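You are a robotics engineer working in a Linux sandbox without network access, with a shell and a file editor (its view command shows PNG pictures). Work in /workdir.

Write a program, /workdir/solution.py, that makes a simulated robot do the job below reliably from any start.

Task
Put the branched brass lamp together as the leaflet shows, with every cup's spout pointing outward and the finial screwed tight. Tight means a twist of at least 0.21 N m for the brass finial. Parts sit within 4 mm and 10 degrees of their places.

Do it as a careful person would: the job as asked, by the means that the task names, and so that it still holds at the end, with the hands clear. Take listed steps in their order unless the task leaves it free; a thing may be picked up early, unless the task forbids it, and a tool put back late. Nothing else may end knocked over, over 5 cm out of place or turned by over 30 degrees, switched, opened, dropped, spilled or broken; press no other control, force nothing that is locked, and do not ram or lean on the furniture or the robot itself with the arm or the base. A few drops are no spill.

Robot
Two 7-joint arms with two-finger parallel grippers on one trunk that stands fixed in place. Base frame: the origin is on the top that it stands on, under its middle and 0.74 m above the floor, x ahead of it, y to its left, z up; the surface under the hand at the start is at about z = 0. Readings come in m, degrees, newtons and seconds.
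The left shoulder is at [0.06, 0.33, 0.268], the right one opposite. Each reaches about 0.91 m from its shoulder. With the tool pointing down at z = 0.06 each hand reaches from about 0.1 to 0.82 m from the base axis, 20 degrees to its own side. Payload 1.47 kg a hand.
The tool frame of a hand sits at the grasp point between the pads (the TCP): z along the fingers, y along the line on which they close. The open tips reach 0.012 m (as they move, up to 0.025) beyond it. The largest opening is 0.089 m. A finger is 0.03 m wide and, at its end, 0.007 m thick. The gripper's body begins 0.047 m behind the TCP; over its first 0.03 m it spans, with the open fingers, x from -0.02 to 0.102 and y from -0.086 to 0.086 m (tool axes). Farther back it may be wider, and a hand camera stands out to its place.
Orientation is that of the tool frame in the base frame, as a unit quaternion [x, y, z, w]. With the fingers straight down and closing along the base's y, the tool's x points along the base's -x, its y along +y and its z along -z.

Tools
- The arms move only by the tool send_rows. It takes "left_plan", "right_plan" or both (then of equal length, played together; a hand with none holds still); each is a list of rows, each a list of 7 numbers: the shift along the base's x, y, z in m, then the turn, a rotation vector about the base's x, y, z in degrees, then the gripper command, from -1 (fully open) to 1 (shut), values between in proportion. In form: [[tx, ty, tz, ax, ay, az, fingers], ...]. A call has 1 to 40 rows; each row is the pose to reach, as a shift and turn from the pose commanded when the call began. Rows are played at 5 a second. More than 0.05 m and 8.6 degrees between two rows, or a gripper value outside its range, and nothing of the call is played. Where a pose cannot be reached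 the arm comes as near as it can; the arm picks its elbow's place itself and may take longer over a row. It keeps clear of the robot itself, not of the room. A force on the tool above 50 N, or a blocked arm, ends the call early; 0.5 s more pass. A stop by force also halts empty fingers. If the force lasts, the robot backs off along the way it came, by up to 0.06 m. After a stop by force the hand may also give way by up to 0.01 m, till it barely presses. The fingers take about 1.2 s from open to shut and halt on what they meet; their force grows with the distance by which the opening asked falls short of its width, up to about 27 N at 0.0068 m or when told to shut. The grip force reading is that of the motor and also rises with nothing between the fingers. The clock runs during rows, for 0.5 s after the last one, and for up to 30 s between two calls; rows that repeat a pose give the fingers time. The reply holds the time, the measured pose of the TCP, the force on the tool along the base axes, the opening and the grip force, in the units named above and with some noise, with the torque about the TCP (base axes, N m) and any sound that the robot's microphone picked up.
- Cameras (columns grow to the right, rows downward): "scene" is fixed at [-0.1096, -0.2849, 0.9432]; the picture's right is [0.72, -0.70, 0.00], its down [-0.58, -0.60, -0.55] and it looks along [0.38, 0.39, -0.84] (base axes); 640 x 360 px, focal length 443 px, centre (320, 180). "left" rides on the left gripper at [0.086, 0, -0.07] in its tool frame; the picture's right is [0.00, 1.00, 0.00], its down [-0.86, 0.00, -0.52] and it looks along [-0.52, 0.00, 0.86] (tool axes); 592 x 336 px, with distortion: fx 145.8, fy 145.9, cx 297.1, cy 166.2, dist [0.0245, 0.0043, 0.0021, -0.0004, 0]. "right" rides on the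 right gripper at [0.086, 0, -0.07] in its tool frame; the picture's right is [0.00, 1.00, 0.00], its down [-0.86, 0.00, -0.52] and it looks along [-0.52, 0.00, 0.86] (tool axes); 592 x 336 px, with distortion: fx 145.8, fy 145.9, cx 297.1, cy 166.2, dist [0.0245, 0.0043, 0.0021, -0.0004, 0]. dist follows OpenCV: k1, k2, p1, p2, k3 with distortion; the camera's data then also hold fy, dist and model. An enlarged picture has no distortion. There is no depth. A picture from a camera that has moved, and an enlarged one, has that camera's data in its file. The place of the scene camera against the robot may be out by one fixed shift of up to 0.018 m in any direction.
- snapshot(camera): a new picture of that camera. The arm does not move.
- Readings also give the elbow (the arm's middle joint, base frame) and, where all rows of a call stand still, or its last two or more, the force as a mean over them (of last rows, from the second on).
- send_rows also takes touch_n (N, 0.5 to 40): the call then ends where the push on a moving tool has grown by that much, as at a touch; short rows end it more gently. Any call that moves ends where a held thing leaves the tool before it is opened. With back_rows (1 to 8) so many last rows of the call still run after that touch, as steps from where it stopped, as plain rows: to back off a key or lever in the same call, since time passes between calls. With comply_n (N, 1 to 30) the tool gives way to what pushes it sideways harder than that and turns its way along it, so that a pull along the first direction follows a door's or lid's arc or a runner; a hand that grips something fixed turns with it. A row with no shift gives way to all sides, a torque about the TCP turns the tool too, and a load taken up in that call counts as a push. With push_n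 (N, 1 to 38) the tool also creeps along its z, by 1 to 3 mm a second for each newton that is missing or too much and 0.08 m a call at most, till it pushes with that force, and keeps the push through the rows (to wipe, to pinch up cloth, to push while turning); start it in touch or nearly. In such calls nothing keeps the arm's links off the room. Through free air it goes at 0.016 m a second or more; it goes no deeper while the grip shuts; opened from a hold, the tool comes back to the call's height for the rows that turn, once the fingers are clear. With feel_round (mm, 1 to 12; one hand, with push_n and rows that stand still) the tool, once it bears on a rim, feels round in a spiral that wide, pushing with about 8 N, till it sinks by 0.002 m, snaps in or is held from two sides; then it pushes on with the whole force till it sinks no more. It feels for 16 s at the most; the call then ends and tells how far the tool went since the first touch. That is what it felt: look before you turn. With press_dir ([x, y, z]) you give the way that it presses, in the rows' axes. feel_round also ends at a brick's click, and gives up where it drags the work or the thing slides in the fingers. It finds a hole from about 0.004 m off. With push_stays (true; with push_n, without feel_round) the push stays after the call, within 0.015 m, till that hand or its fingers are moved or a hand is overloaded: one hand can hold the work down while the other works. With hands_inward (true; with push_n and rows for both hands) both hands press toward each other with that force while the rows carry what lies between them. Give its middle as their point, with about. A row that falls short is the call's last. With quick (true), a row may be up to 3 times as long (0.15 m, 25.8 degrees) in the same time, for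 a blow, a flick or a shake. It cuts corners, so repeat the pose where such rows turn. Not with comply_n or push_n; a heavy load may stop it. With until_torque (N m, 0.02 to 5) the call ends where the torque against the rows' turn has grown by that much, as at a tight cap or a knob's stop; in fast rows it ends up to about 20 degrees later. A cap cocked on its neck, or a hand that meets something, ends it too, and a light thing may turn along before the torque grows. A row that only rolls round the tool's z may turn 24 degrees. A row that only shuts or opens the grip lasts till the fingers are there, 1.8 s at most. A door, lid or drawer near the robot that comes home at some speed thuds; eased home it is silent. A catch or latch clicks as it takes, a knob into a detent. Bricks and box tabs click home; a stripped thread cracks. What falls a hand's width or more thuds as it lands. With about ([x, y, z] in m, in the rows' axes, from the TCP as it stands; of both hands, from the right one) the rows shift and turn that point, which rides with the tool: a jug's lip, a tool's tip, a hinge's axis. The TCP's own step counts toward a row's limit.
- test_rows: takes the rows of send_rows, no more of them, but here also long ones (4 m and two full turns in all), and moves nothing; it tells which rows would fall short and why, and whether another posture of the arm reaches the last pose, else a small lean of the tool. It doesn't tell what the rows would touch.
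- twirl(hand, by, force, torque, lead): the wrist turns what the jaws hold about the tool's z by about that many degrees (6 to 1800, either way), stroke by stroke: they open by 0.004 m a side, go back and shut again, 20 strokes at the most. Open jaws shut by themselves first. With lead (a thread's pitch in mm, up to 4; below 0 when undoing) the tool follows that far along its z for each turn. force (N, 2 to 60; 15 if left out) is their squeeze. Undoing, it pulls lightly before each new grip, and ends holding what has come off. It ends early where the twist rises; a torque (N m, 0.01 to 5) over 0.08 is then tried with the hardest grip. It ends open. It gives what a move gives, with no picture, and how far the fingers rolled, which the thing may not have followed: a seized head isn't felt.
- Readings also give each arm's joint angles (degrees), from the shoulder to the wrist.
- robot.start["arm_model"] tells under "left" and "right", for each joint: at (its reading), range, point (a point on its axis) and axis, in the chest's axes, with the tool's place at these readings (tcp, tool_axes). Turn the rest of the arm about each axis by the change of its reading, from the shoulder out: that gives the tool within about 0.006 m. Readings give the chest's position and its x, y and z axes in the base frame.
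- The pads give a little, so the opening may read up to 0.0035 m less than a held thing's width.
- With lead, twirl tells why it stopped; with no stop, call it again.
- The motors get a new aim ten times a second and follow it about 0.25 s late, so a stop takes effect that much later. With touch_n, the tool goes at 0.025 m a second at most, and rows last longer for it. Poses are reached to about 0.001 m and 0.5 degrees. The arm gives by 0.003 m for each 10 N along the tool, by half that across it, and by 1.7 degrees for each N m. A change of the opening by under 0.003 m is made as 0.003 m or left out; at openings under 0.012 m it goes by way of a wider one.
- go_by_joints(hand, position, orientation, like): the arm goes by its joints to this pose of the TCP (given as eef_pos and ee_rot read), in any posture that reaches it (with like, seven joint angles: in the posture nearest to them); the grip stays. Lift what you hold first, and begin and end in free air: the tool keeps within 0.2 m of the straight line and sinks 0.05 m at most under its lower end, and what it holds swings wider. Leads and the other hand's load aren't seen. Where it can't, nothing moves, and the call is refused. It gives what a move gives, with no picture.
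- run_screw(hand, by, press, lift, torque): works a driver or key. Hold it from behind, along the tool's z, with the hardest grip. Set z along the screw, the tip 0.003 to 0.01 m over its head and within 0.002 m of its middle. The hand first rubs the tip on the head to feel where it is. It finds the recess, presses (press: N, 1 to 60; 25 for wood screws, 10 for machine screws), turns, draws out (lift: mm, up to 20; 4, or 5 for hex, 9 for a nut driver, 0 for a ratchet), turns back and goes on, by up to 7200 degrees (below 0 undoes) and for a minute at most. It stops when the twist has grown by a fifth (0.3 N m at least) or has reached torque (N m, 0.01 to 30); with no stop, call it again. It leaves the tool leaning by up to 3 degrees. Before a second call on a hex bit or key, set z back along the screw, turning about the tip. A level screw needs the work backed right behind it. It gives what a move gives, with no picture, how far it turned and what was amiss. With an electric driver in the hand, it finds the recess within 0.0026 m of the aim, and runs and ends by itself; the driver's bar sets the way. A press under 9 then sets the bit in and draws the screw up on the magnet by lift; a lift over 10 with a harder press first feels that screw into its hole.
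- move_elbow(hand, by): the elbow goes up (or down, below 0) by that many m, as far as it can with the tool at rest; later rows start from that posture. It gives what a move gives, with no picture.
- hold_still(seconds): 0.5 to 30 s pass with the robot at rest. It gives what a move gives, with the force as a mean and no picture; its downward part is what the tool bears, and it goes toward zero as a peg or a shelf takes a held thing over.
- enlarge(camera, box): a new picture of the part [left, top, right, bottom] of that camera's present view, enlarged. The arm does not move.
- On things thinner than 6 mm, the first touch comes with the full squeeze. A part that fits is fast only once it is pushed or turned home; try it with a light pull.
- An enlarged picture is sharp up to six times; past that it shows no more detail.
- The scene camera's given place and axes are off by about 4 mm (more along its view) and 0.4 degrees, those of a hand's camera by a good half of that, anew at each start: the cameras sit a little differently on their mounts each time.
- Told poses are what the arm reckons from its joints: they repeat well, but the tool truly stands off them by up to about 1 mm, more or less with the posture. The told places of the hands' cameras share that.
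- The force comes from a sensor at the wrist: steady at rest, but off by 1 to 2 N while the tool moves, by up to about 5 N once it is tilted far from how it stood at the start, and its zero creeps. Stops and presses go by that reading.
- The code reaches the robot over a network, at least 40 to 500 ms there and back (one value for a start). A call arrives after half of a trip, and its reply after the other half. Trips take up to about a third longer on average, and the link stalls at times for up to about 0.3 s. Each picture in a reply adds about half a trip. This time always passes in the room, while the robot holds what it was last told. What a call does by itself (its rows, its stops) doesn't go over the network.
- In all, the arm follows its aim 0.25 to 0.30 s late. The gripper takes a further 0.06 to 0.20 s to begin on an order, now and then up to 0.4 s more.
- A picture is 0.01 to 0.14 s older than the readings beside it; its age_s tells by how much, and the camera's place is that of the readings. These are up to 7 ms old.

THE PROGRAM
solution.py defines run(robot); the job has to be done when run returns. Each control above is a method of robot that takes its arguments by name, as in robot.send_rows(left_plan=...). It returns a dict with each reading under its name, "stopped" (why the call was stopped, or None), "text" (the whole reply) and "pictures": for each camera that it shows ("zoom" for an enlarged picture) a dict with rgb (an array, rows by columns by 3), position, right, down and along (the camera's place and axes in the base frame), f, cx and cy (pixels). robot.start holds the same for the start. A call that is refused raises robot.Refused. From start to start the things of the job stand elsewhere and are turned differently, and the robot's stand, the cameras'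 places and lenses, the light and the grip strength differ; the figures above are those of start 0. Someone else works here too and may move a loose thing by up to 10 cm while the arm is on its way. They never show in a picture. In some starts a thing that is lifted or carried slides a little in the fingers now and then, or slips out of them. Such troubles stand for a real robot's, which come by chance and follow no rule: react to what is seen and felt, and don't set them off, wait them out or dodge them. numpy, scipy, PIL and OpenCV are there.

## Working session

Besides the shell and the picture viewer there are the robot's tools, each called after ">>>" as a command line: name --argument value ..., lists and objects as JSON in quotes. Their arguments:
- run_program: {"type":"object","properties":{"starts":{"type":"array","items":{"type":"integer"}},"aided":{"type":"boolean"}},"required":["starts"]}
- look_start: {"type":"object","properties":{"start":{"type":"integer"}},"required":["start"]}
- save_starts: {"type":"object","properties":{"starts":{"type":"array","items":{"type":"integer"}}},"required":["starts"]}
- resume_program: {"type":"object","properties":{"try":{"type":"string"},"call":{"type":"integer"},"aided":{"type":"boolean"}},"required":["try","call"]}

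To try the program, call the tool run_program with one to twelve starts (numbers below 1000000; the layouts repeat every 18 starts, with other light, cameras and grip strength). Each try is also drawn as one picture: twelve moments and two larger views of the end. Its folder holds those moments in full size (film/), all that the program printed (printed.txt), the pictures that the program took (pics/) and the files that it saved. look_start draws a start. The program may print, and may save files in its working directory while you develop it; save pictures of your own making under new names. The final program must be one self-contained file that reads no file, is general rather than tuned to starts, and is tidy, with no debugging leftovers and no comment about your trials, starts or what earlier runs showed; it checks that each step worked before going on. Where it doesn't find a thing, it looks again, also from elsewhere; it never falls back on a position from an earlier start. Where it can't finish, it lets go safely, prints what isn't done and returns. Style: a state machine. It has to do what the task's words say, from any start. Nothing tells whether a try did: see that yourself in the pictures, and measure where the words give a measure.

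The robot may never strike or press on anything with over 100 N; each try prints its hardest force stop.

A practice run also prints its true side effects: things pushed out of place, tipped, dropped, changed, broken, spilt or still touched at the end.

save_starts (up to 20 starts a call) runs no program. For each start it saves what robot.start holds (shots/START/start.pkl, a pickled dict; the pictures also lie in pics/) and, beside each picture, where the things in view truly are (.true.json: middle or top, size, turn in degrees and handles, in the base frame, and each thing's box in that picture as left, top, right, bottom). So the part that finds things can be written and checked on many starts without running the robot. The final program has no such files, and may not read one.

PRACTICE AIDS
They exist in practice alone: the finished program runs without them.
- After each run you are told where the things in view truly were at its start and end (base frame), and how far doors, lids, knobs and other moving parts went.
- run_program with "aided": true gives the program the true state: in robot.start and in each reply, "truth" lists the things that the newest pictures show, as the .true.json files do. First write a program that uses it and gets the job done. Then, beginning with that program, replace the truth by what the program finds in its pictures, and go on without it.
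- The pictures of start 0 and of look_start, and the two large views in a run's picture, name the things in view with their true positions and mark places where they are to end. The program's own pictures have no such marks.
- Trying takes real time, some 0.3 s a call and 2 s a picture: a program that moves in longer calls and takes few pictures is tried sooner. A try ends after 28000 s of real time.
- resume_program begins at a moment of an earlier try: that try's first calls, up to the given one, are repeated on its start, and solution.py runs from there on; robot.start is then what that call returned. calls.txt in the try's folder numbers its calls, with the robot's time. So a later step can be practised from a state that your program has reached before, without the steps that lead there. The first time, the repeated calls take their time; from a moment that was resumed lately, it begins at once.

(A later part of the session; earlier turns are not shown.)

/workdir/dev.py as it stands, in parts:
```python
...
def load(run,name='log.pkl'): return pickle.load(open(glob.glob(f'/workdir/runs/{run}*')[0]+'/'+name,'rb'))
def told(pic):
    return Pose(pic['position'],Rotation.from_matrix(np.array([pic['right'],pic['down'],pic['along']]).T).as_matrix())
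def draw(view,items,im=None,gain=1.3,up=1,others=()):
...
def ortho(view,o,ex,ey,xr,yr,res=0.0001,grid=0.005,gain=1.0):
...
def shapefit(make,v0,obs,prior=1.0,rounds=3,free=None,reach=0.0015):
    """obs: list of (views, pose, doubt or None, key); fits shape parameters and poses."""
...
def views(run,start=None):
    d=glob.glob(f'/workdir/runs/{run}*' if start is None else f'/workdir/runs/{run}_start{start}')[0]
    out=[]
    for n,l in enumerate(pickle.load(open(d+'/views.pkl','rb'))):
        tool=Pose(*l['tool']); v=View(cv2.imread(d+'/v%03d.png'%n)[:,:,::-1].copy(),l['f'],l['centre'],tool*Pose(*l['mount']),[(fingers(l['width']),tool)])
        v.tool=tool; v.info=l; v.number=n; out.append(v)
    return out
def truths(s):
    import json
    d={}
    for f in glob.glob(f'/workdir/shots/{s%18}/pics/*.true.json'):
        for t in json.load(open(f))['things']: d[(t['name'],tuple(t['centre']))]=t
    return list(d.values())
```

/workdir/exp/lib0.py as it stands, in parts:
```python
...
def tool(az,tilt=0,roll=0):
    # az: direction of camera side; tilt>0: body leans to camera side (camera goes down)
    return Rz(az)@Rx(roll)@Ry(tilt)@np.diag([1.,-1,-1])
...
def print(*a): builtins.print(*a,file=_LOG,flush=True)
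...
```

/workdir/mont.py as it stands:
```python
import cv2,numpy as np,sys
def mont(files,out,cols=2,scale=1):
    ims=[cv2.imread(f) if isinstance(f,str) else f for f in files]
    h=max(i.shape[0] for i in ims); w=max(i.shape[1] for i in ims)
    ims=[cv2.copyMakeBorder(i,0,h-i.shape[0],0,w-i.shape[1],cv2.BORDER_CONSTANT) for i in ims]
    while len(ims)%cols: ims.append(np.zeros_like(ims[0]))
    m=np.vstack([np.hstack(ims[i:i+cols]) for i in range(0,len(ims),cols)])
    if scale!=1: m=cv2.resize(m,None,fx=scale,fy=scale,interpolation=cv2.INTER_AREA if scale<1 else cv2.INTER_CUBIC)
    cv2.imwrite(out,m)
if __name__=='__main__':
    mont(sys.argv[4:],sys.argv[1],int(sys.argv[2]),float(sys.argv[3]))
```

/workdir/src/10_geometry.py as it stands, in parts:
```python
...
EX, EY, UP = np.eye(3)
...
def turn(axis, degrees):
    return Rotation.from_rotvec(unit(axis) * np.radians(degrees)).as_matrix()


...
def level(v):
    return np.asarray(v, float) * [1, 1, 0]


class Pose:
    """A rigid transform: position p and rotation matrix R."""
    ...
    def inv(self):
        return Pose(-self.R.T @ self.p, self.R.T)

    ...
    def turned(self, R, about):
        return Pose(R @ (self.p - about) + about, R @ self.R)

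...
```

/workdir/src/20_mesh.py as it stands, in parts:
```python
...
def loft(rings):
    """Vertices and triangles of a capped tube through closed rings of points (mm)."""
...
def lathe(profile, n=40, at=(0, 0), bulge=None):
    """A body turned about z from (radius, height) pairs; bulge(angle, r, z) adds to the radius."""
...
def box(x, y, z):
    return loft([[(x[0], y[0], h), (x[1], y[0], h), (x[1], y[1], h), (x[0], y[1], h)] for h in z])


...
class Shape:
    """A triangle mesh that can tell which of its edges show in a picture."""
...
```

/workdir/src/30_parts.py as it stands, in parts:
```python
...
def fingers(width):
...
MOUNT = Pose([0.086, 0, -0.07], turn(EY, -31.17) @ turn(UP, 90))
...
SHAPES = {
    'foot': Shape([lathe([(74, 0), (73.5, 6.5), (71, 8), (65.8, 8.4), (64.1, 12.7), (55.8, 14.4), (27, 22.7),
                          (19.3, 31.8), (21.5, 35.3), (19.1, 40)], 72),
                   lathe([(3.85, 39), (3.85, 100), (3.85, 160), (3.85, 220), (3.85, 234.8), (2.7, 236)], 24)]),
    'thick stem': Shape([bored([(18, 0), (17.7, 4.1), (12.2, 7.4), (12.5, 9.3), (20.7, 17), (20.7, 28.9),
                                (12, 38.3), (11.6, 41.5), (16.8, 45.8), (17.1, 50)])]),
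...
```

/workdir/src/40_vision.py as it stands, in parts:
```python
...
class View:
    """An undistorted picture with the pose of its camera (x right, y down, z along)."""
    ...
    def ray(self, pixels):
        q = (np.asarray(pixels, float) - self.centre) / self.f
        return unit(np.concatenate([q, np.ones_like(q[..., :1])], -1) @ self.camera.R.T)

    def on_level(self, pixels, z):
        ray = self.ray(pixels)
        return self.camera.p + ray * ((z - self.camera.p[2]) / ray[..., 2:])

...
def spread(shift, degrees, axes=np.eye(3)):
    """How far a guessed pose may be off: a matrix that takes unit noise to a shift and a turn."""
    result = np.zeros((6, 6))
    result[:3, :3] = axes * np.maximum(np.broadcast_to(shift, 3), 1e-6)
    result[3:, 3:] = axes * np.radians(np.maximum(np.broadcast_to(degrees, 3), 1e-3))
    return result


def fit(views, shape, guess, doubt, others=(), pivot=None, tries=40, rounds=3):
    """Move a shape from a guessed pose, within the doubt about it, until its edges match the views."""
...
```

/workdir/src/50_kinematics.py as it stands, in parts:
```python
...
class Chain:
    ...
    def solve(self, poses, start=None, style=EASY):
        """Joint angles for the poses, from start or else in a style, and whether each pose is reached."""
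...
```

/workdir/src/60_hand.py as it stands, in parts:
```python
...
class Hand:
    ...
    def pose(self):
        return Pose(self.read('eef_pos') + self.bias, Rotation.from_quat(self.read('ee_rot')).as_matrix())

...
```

View /workdir/m0.png

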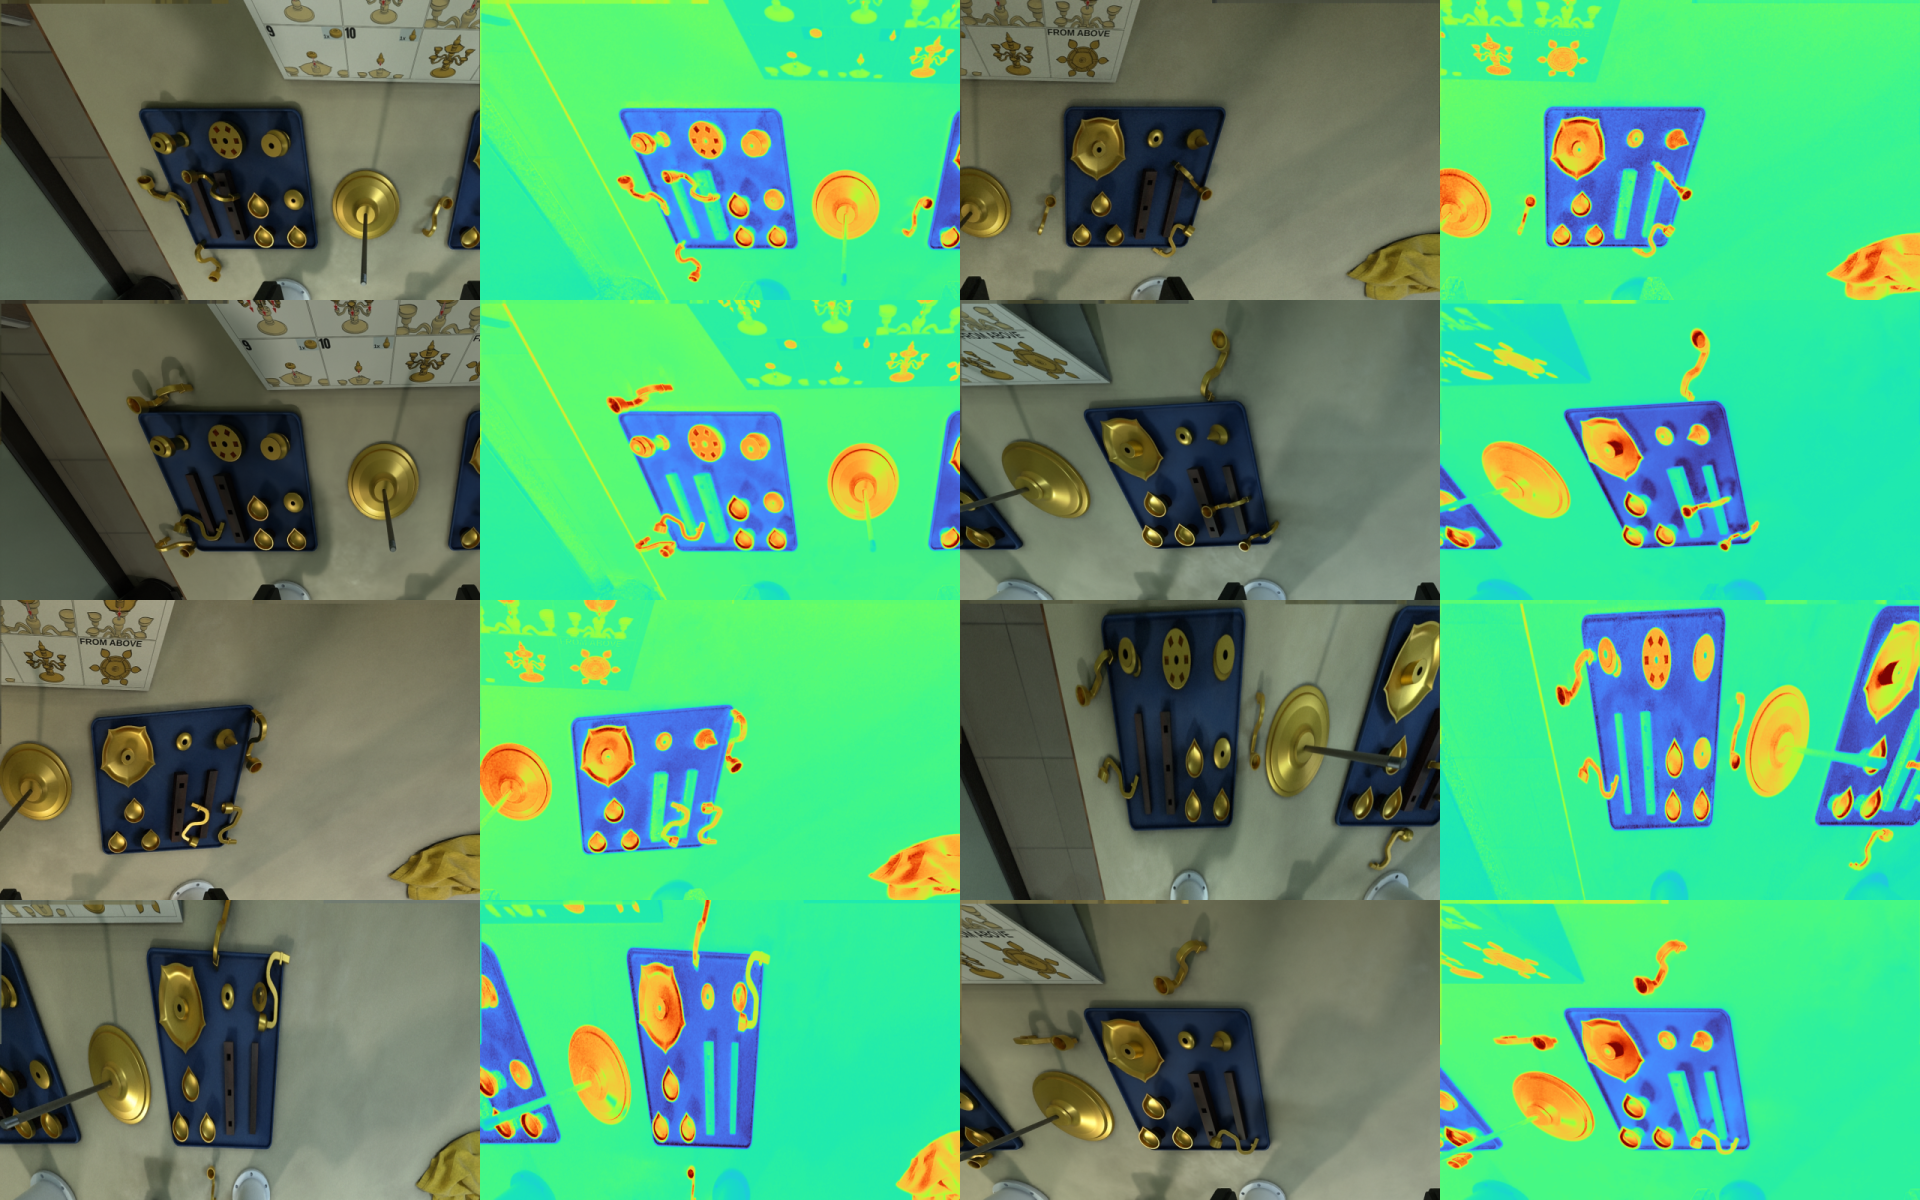

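```bash
cd /workdir; cat >> dev.py <<'E'
def calibrated(run,s):
    V=views(run,s); F=np.array([t for t in truths(s) if 'foot' in t['name']][0]['centre'])*[1,1,0]
    for k in (0,8):
        v=V[k]; w=v.info['width']; keep=v.beside; v.beside=[]
        f=fit([v],fingers(w),v.tool,spread([.003,.003,.005],[.1,.1,.3],v.camera.R),tries=100); v.beside=keep
        mount=f.pose.inv()*v.camera; A=[];b=[]
        for u in V[k+5:k+8]:
            u.camera=u.tool*mount
            g=fit([u],SHAPES['foot'],Pose(F),spread(.004,[.5,.5,0]),pivot=F)
            A.append(np.c_[np.eye(3),np.cross(g.pose.p-u.tool.p,u.tool.R.T).T]); b.append(g.pose.p)
        A=np.vstack(A+[np.c_[np.zeros((3,3)),np.eye(3)*.1]]); b=np.concatenate(b+[np.zeros(3)])
        x=np.linalg.lstsq(A,b,rcond=None)[0]
        mount=mount.turned(Rotation.from_rotvec(x[3:]).as_matrix(),np.zeros(3))
        for u in V[k:k+8]: u.camera=u.tool*mount
    return V,F
E
cat > t10.py <<'E'
from dev import *
V,F=calibrated('010',2)
for u in V[5:8]+V[13:16]: print((fit([u],SHAPES['foot'],Pose(F),spread(.004,[.5,.5,0]),pivot=F).pose.p-F)*1e3)
a=ortho(V[3],[0,0,.012],EX,EY,(.2,.5),(.2,.53),0.0003,0.01,2)
V5,F=calibrated('010',5)
b=ortho(V5[11],[0,0,.012],EX,EY,(.2,.5),(-.39,-.06),0.0003,0.01,2)
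mont([a,b],'m0.png',2)
mont([V[1].rgb[::-1,::-1,::-1],V[9].rgb[::-1,::-1,::-1],V5[1].rgb[::-1,::-1,::-1],V5[9].rgb[::-1,::-1,::-1]],'m1.png',2,1.3)
E
python3 t10.py
```

```text
[ 0.7723  0.6932 -2.3155]
[ 0.7826  0.4522 -2.0322]
[ 1.0833  0.4002 -2.5151]
[-0.0609  0.8796 -1.1285]
[ 0.1106  1.085  -1.2303]
[ 0.0366  0.8984 -2.2806]
```

View /workdir/m0.png

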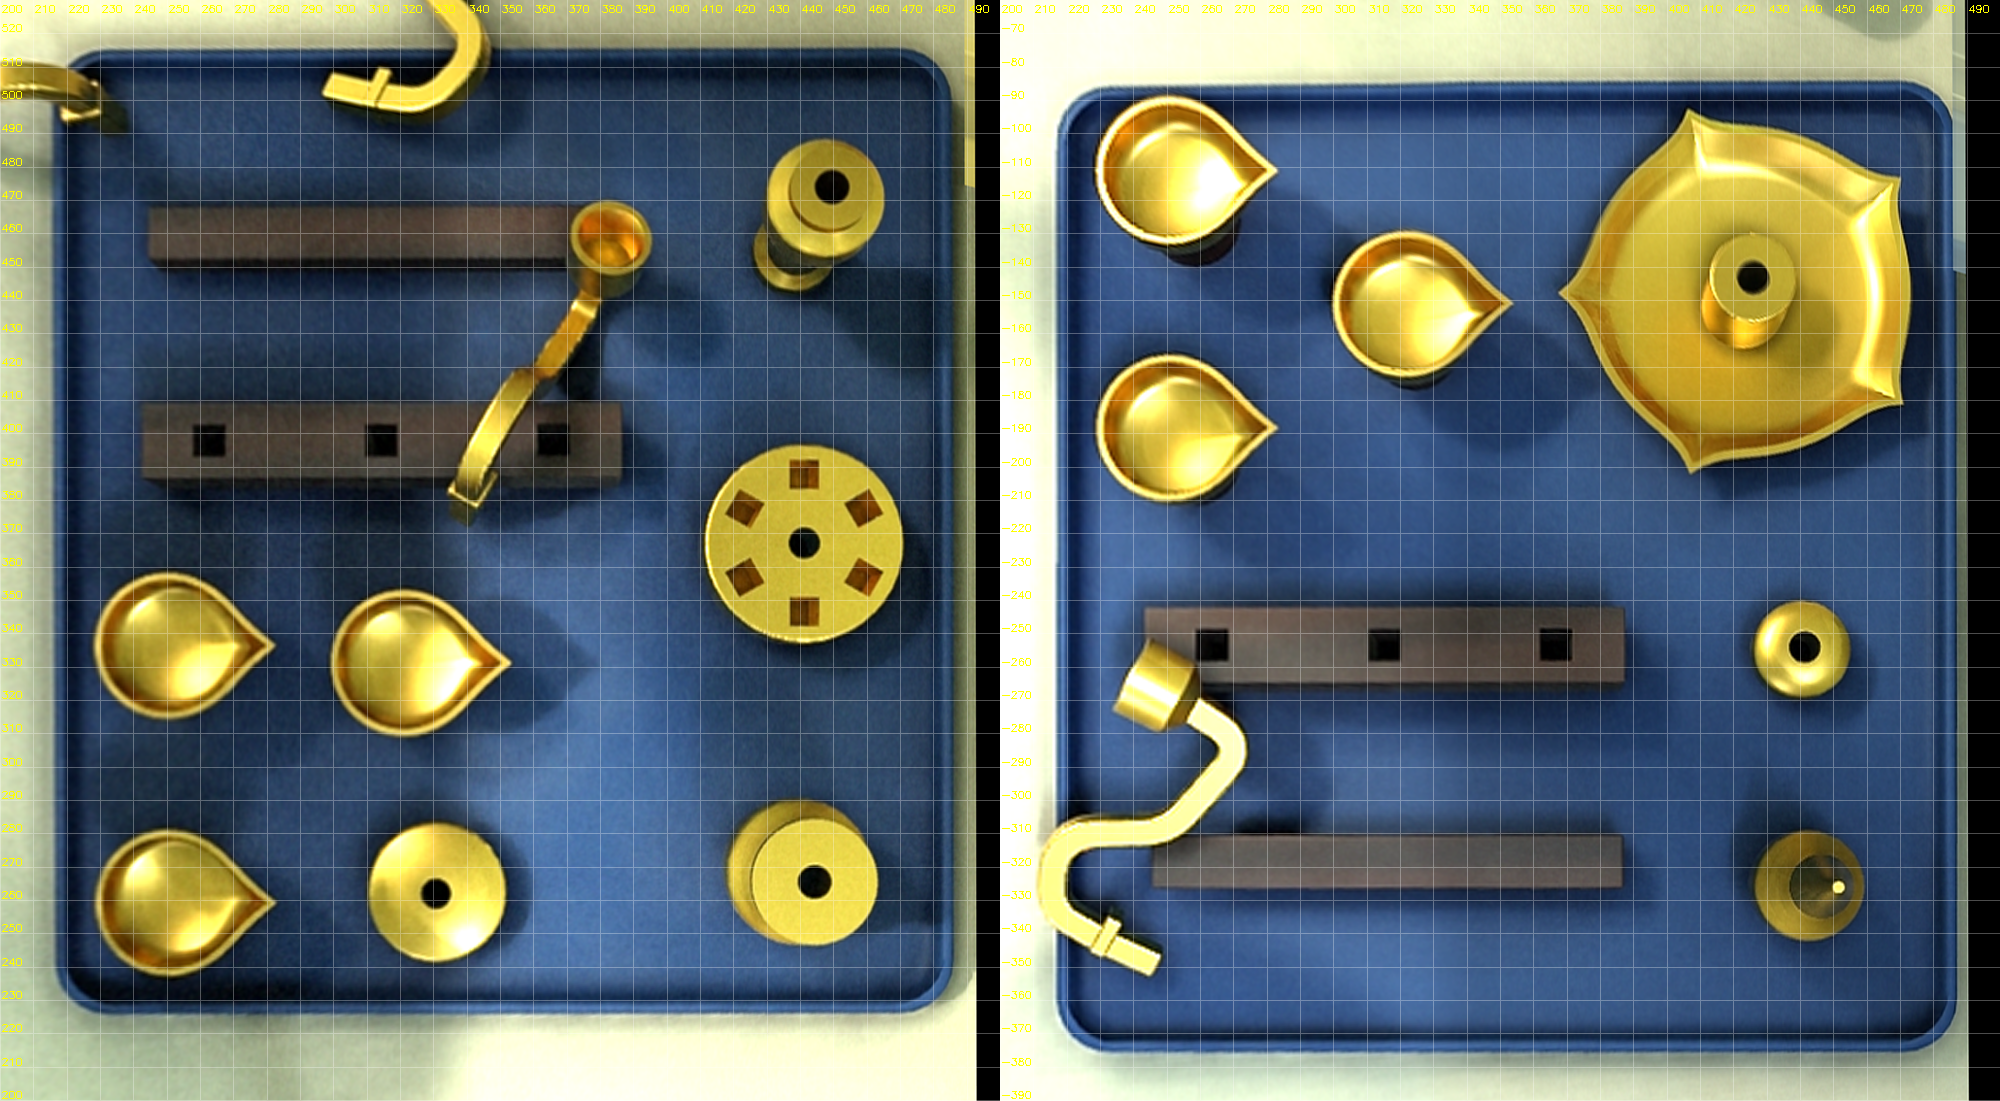

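View /workdir/m1.png

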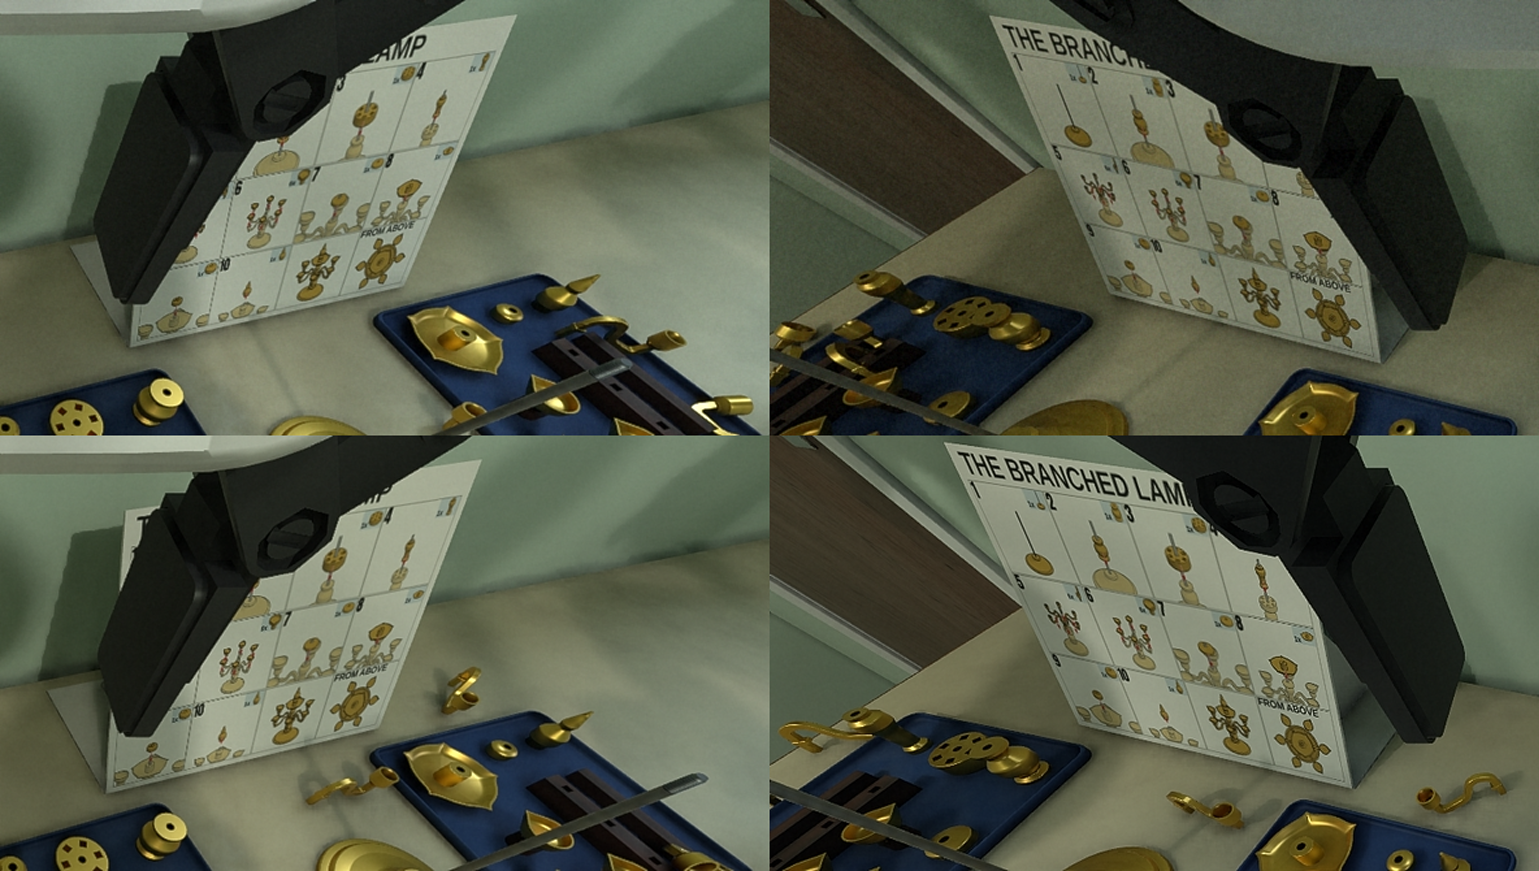

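```bash
cd /workdir; cat > t11.py <<'E'
from dev import *
def rounded(hx,hy,r,z):
    return [(sx*(hx-r)+r*np.cos(a),sy*(hy-r)+r*np.sin(a),z) for k,(sx,sy) in enumerate([(1,1),(-1,1),(-1,-1),(1,-1)]) for a in np.radians(90*k+np.arange(0,91,18))]
def make(v,s):
    hx,hy,r,h,t,bx,x0,x1,y0,y1,z1,X0,X1,Y0,Y1,Z1=v
    return Shape([loft([rounded(hx-bx,hy-bx,r-bx,0),rounded(hx,hy,r,h),rounded(hx-t,hy-t,r-t,h),rounded(hx-t-bx,hy-t-bx,r-t-bx,4)]),box((x0,x1),sorted((s*y0,s*y1)),(4,z1)),box((X0,X1),sorted((s*Y0,s*Y1)),(4,Z1))])
obs=[];D={}
for s in (2,5,12):
    V,F=calibrated('010',s); D[s]=V
    T={t['name']:t for t in truths(s)}
    a=T['brass hub']; R=turn(UP,a['yaw']+90); obs.append((V[2:5],Pose(level(a['centre'])-R@[.088,-.005,0],R),spread([.002,.002,0],[0,0,1]),1))
    a=T['brass oil dish']; R=turn(UP,a['yaw']+90); obs.append((V[10:13],Pose(level(a['centre'])-R@[.072,.08,0],R),spread([.002,.002,0],[0,0,1]),-1))
v,P=shapefit(make,[135,145,18,12,4,1,-105,35,14,36,24,-105,35,80,95,18],obs,prior=3,rounds=4,reach=.004)
print(np.round(v,1)); print([(p.p,round(p.yaw,1)) for p in P])
ims=[draw(w,[(make(v,o[3]),p)],gain=1.8) for o,p in list(zip(obs,P))[:2] for w in o[0][::2]]
mont(ims,'m0.png',2,.85)
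# leaflet corners by triangulation
def tri(obs):
    A=0;b=0
    for w,uv in obs:
        d=w.ray(uv); M=np.eye(3)-np.outer(d,d); A=A+M; b=b+M@w.camera.p
    return np.linalg.solve(A,b)
def px(x,y,c,r): return (591-(x/1.3-592*c),334-(y/1.3-335*r))
for s,r,pts in ((2,0,[((131,347),(1110,294)),((405,286),(1381,362))]),(5,1,[((107,792),(1083,726)),((379,731),(1353,787)),((126,510),(945,443))])):
    for a,b in pts: print(s,tri([(D[s][1],px(*a,0,r)),(D[s][9],px(*b,1,r))]))
print(D[5][1].on_level(px(47,690,0,1),0),D[5][9].on_level(px(1401,722,1,1),0))
E
python3 t11.py
```

```text
rms 0.9610491881004445 inl 0.9753944905054828
[ 134.5  144.7   16.3   12.2    2.8    0.9 -105.1   34.5   14.1   35.9   25.3 -105.1   34.1   80.3   95.8   17.4]
[(array([ 0.3511,  0.3705, -0.    ]), 0.2), (array([ 0.3502, -0.2287,  0.    ]), 0.1), (array([0.3465, 0.3615, 0.    ]), 2.3), (array([ 0.3516, -0.23  ,  0.    ]), 0.2), (array([ 0.3442,  0.3559, -0.    ]), 1.3), (array([ 0.3516, -0.2308, -0.    ]), 0.0)]
2 [0.5233 0.2462 0.0058]
2 [ 0.5179 -0.1726  0.0052]
5 [0.5172 0.2785 0.0026]
5 [ 0.5164 -0.1377  0.0033]
5 [0.6669 0.2817 0.2637]
[0.7101 0.2805 0.    ] [ 0.6364 -0.1341  0.    ]
```

View /workdir/m0.png

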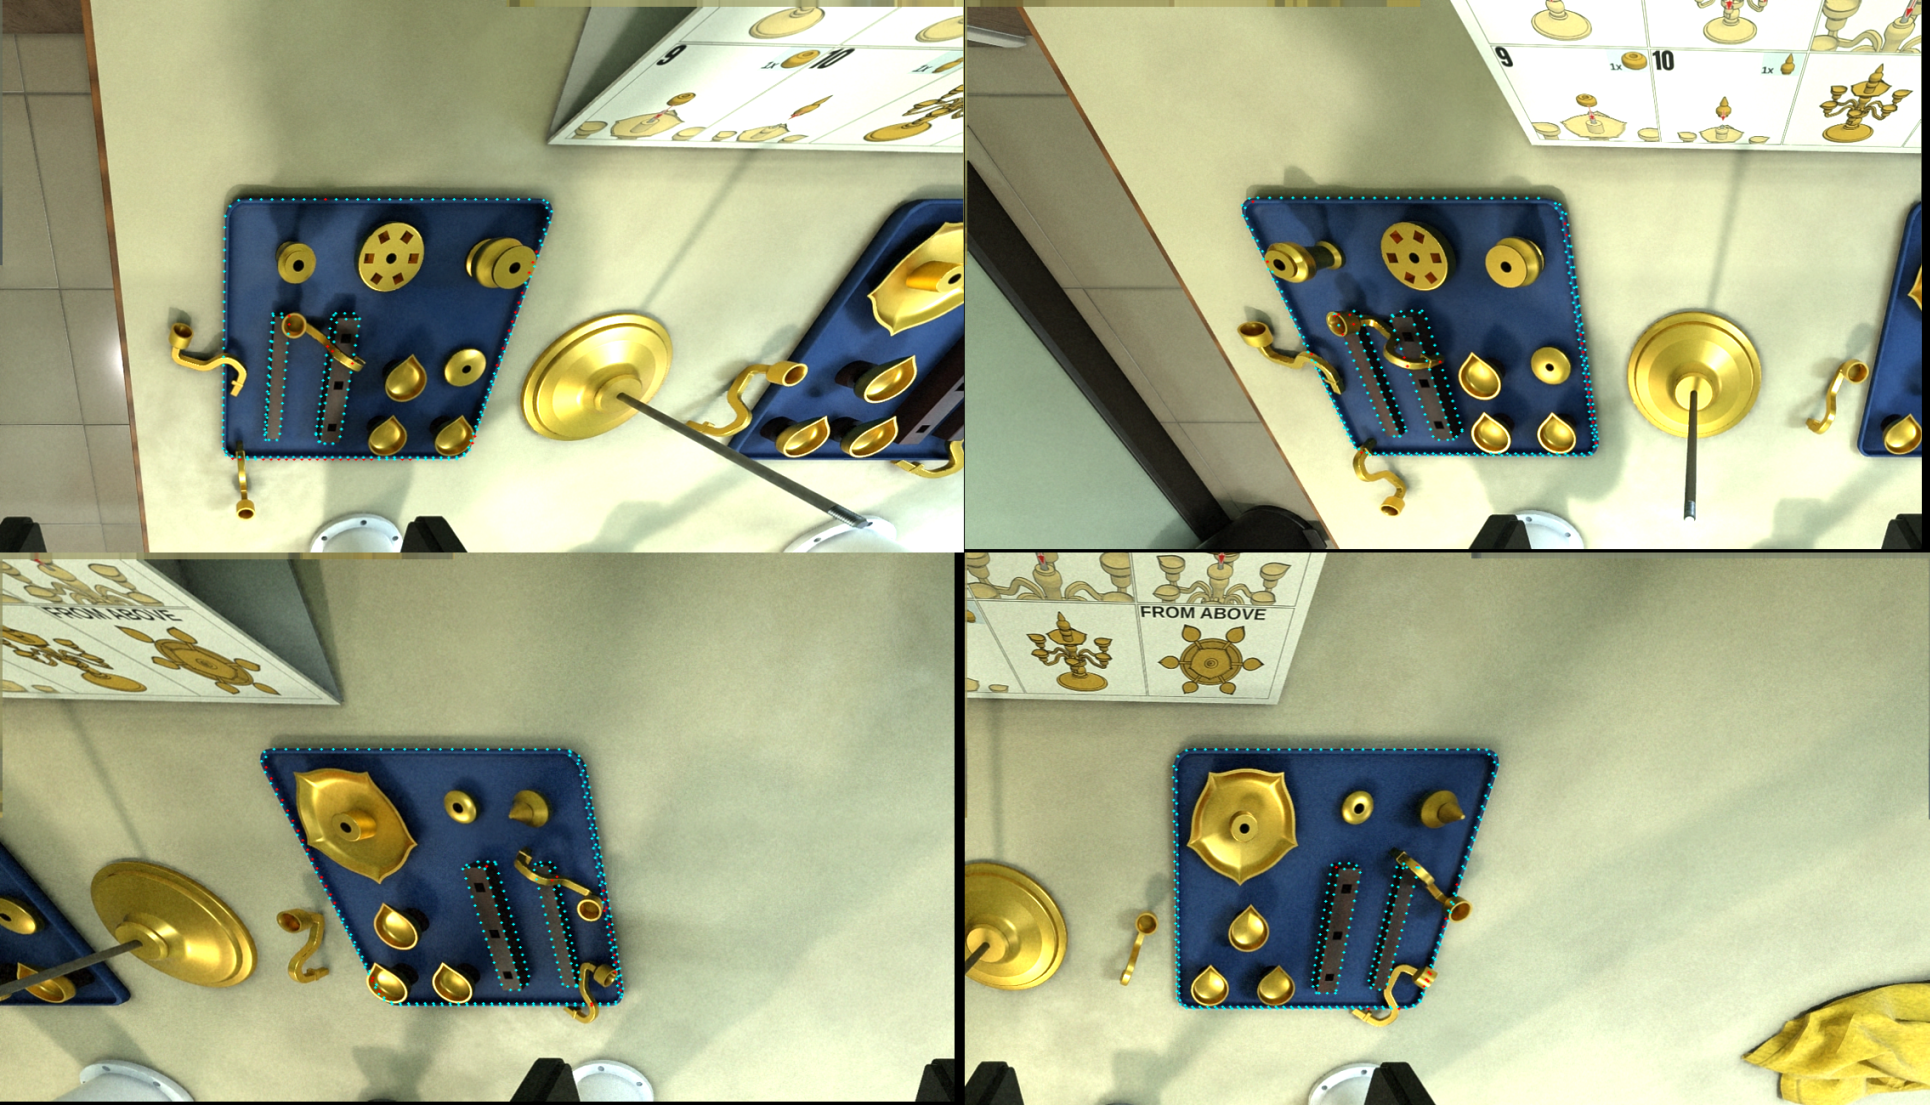

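```bash
cd /workdir; cat > t11.py <<'E'
from dev import *
def make(v,s):
    p=[(74,0),(73.5,6.5),(71,8),(65.8,8.4),(64.1,12.7),(55.8,14.4),(27,22.7),(19.3,31.8),(21.5,35.3),(19.1,40)]
    p=np.array(p)+np.c_[v[:10],np.r_[0,v[10:18],0]]
    r=3.85+v[18]
    return Shape([lathe(p,72),lathe([(r,39),(r,100),(r,160),(r,220),(r,234.8+v[20]),(2.7+v[19],236)],24)])
obs=[]
for s in (2,5,12,17):
    V,F=calibrated('010',s)
    for k in (0,8):
        for w in V[k+5:k+8]+V[k+2:k+5:2]: obs.append(([w],Pose(F),spread([.002,.002,.0003],[0,0,0]),0))
L=load('008')
for l in L:
    if l['tag']=='fingers' and l['hand']=='left':
        p=l['pic']; v=View(p['rgb'],p['f'],np.array([p['cx'],p['cy']])-.5,MOUNT); f=fit([v],fingers(l['r']['left_width']),Pose(),spread([.003,.003,.005],[.1,.1,.2],MOUNT.R),tries=100); mount=f.pose.inv()*MOUNT
g=[View(l['pic']['rgb'],l['pic']['f'],np.array([l['pic']['cx'],l['pic']['cy']])-.5,told(l['pic'])*MOUNT.inv()*mount) for l in L if l['tag'] in('foot','rod','foot6')]
for k in (0,3,6): obs+=[(g[k:k+3],Pose([.328,-.012,0]),spread([.002,.002,.001],[.2,.2,0]),0)]*2
v,P=shapefit(make,np.zeros(21),obs,prior=.5,rounds=3,reach=.002)
p=np.array([(74,0),(73.5,6.5),(71,8),(65.8,8.4),(64.1,12.7),(55.8,14.4),(27,22.7),(19.3,31.8),(21.5,35.3),(19.1,40)])+np.c_[v[:10],np.r_[0,v[10:18],0]]
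print([tuple(x) for x in np.round(p,1).tolist()],v[18:]); print([np.round(q.p*1e3,1) for q in P[-6::2]])
mont([draw(w,[(make(v,0),P[-6+2*(i//3)])]) for i,w in enumerate(g)],'m0.png',3)
E
python3 t11.py
```

```text
rms 0.7001997666272974 inl 0.9653051181102362
[(73.6, 0.0), (73.6, 5.2), (70.7, 7.6), (65.5, 8.3), (63.6, 12.8), (55.9, 14.8), (27.8, 23.4), (19.9, 32.4), (20.7, 33.4), (19.0, 40.0)] [-0.0697 -0.0462  0.3958]
[array([327.6, -15.5,   0.8]), array([327.7, -13. ,   0. ]), array([328.6, -13.5,  -0.7])]
```

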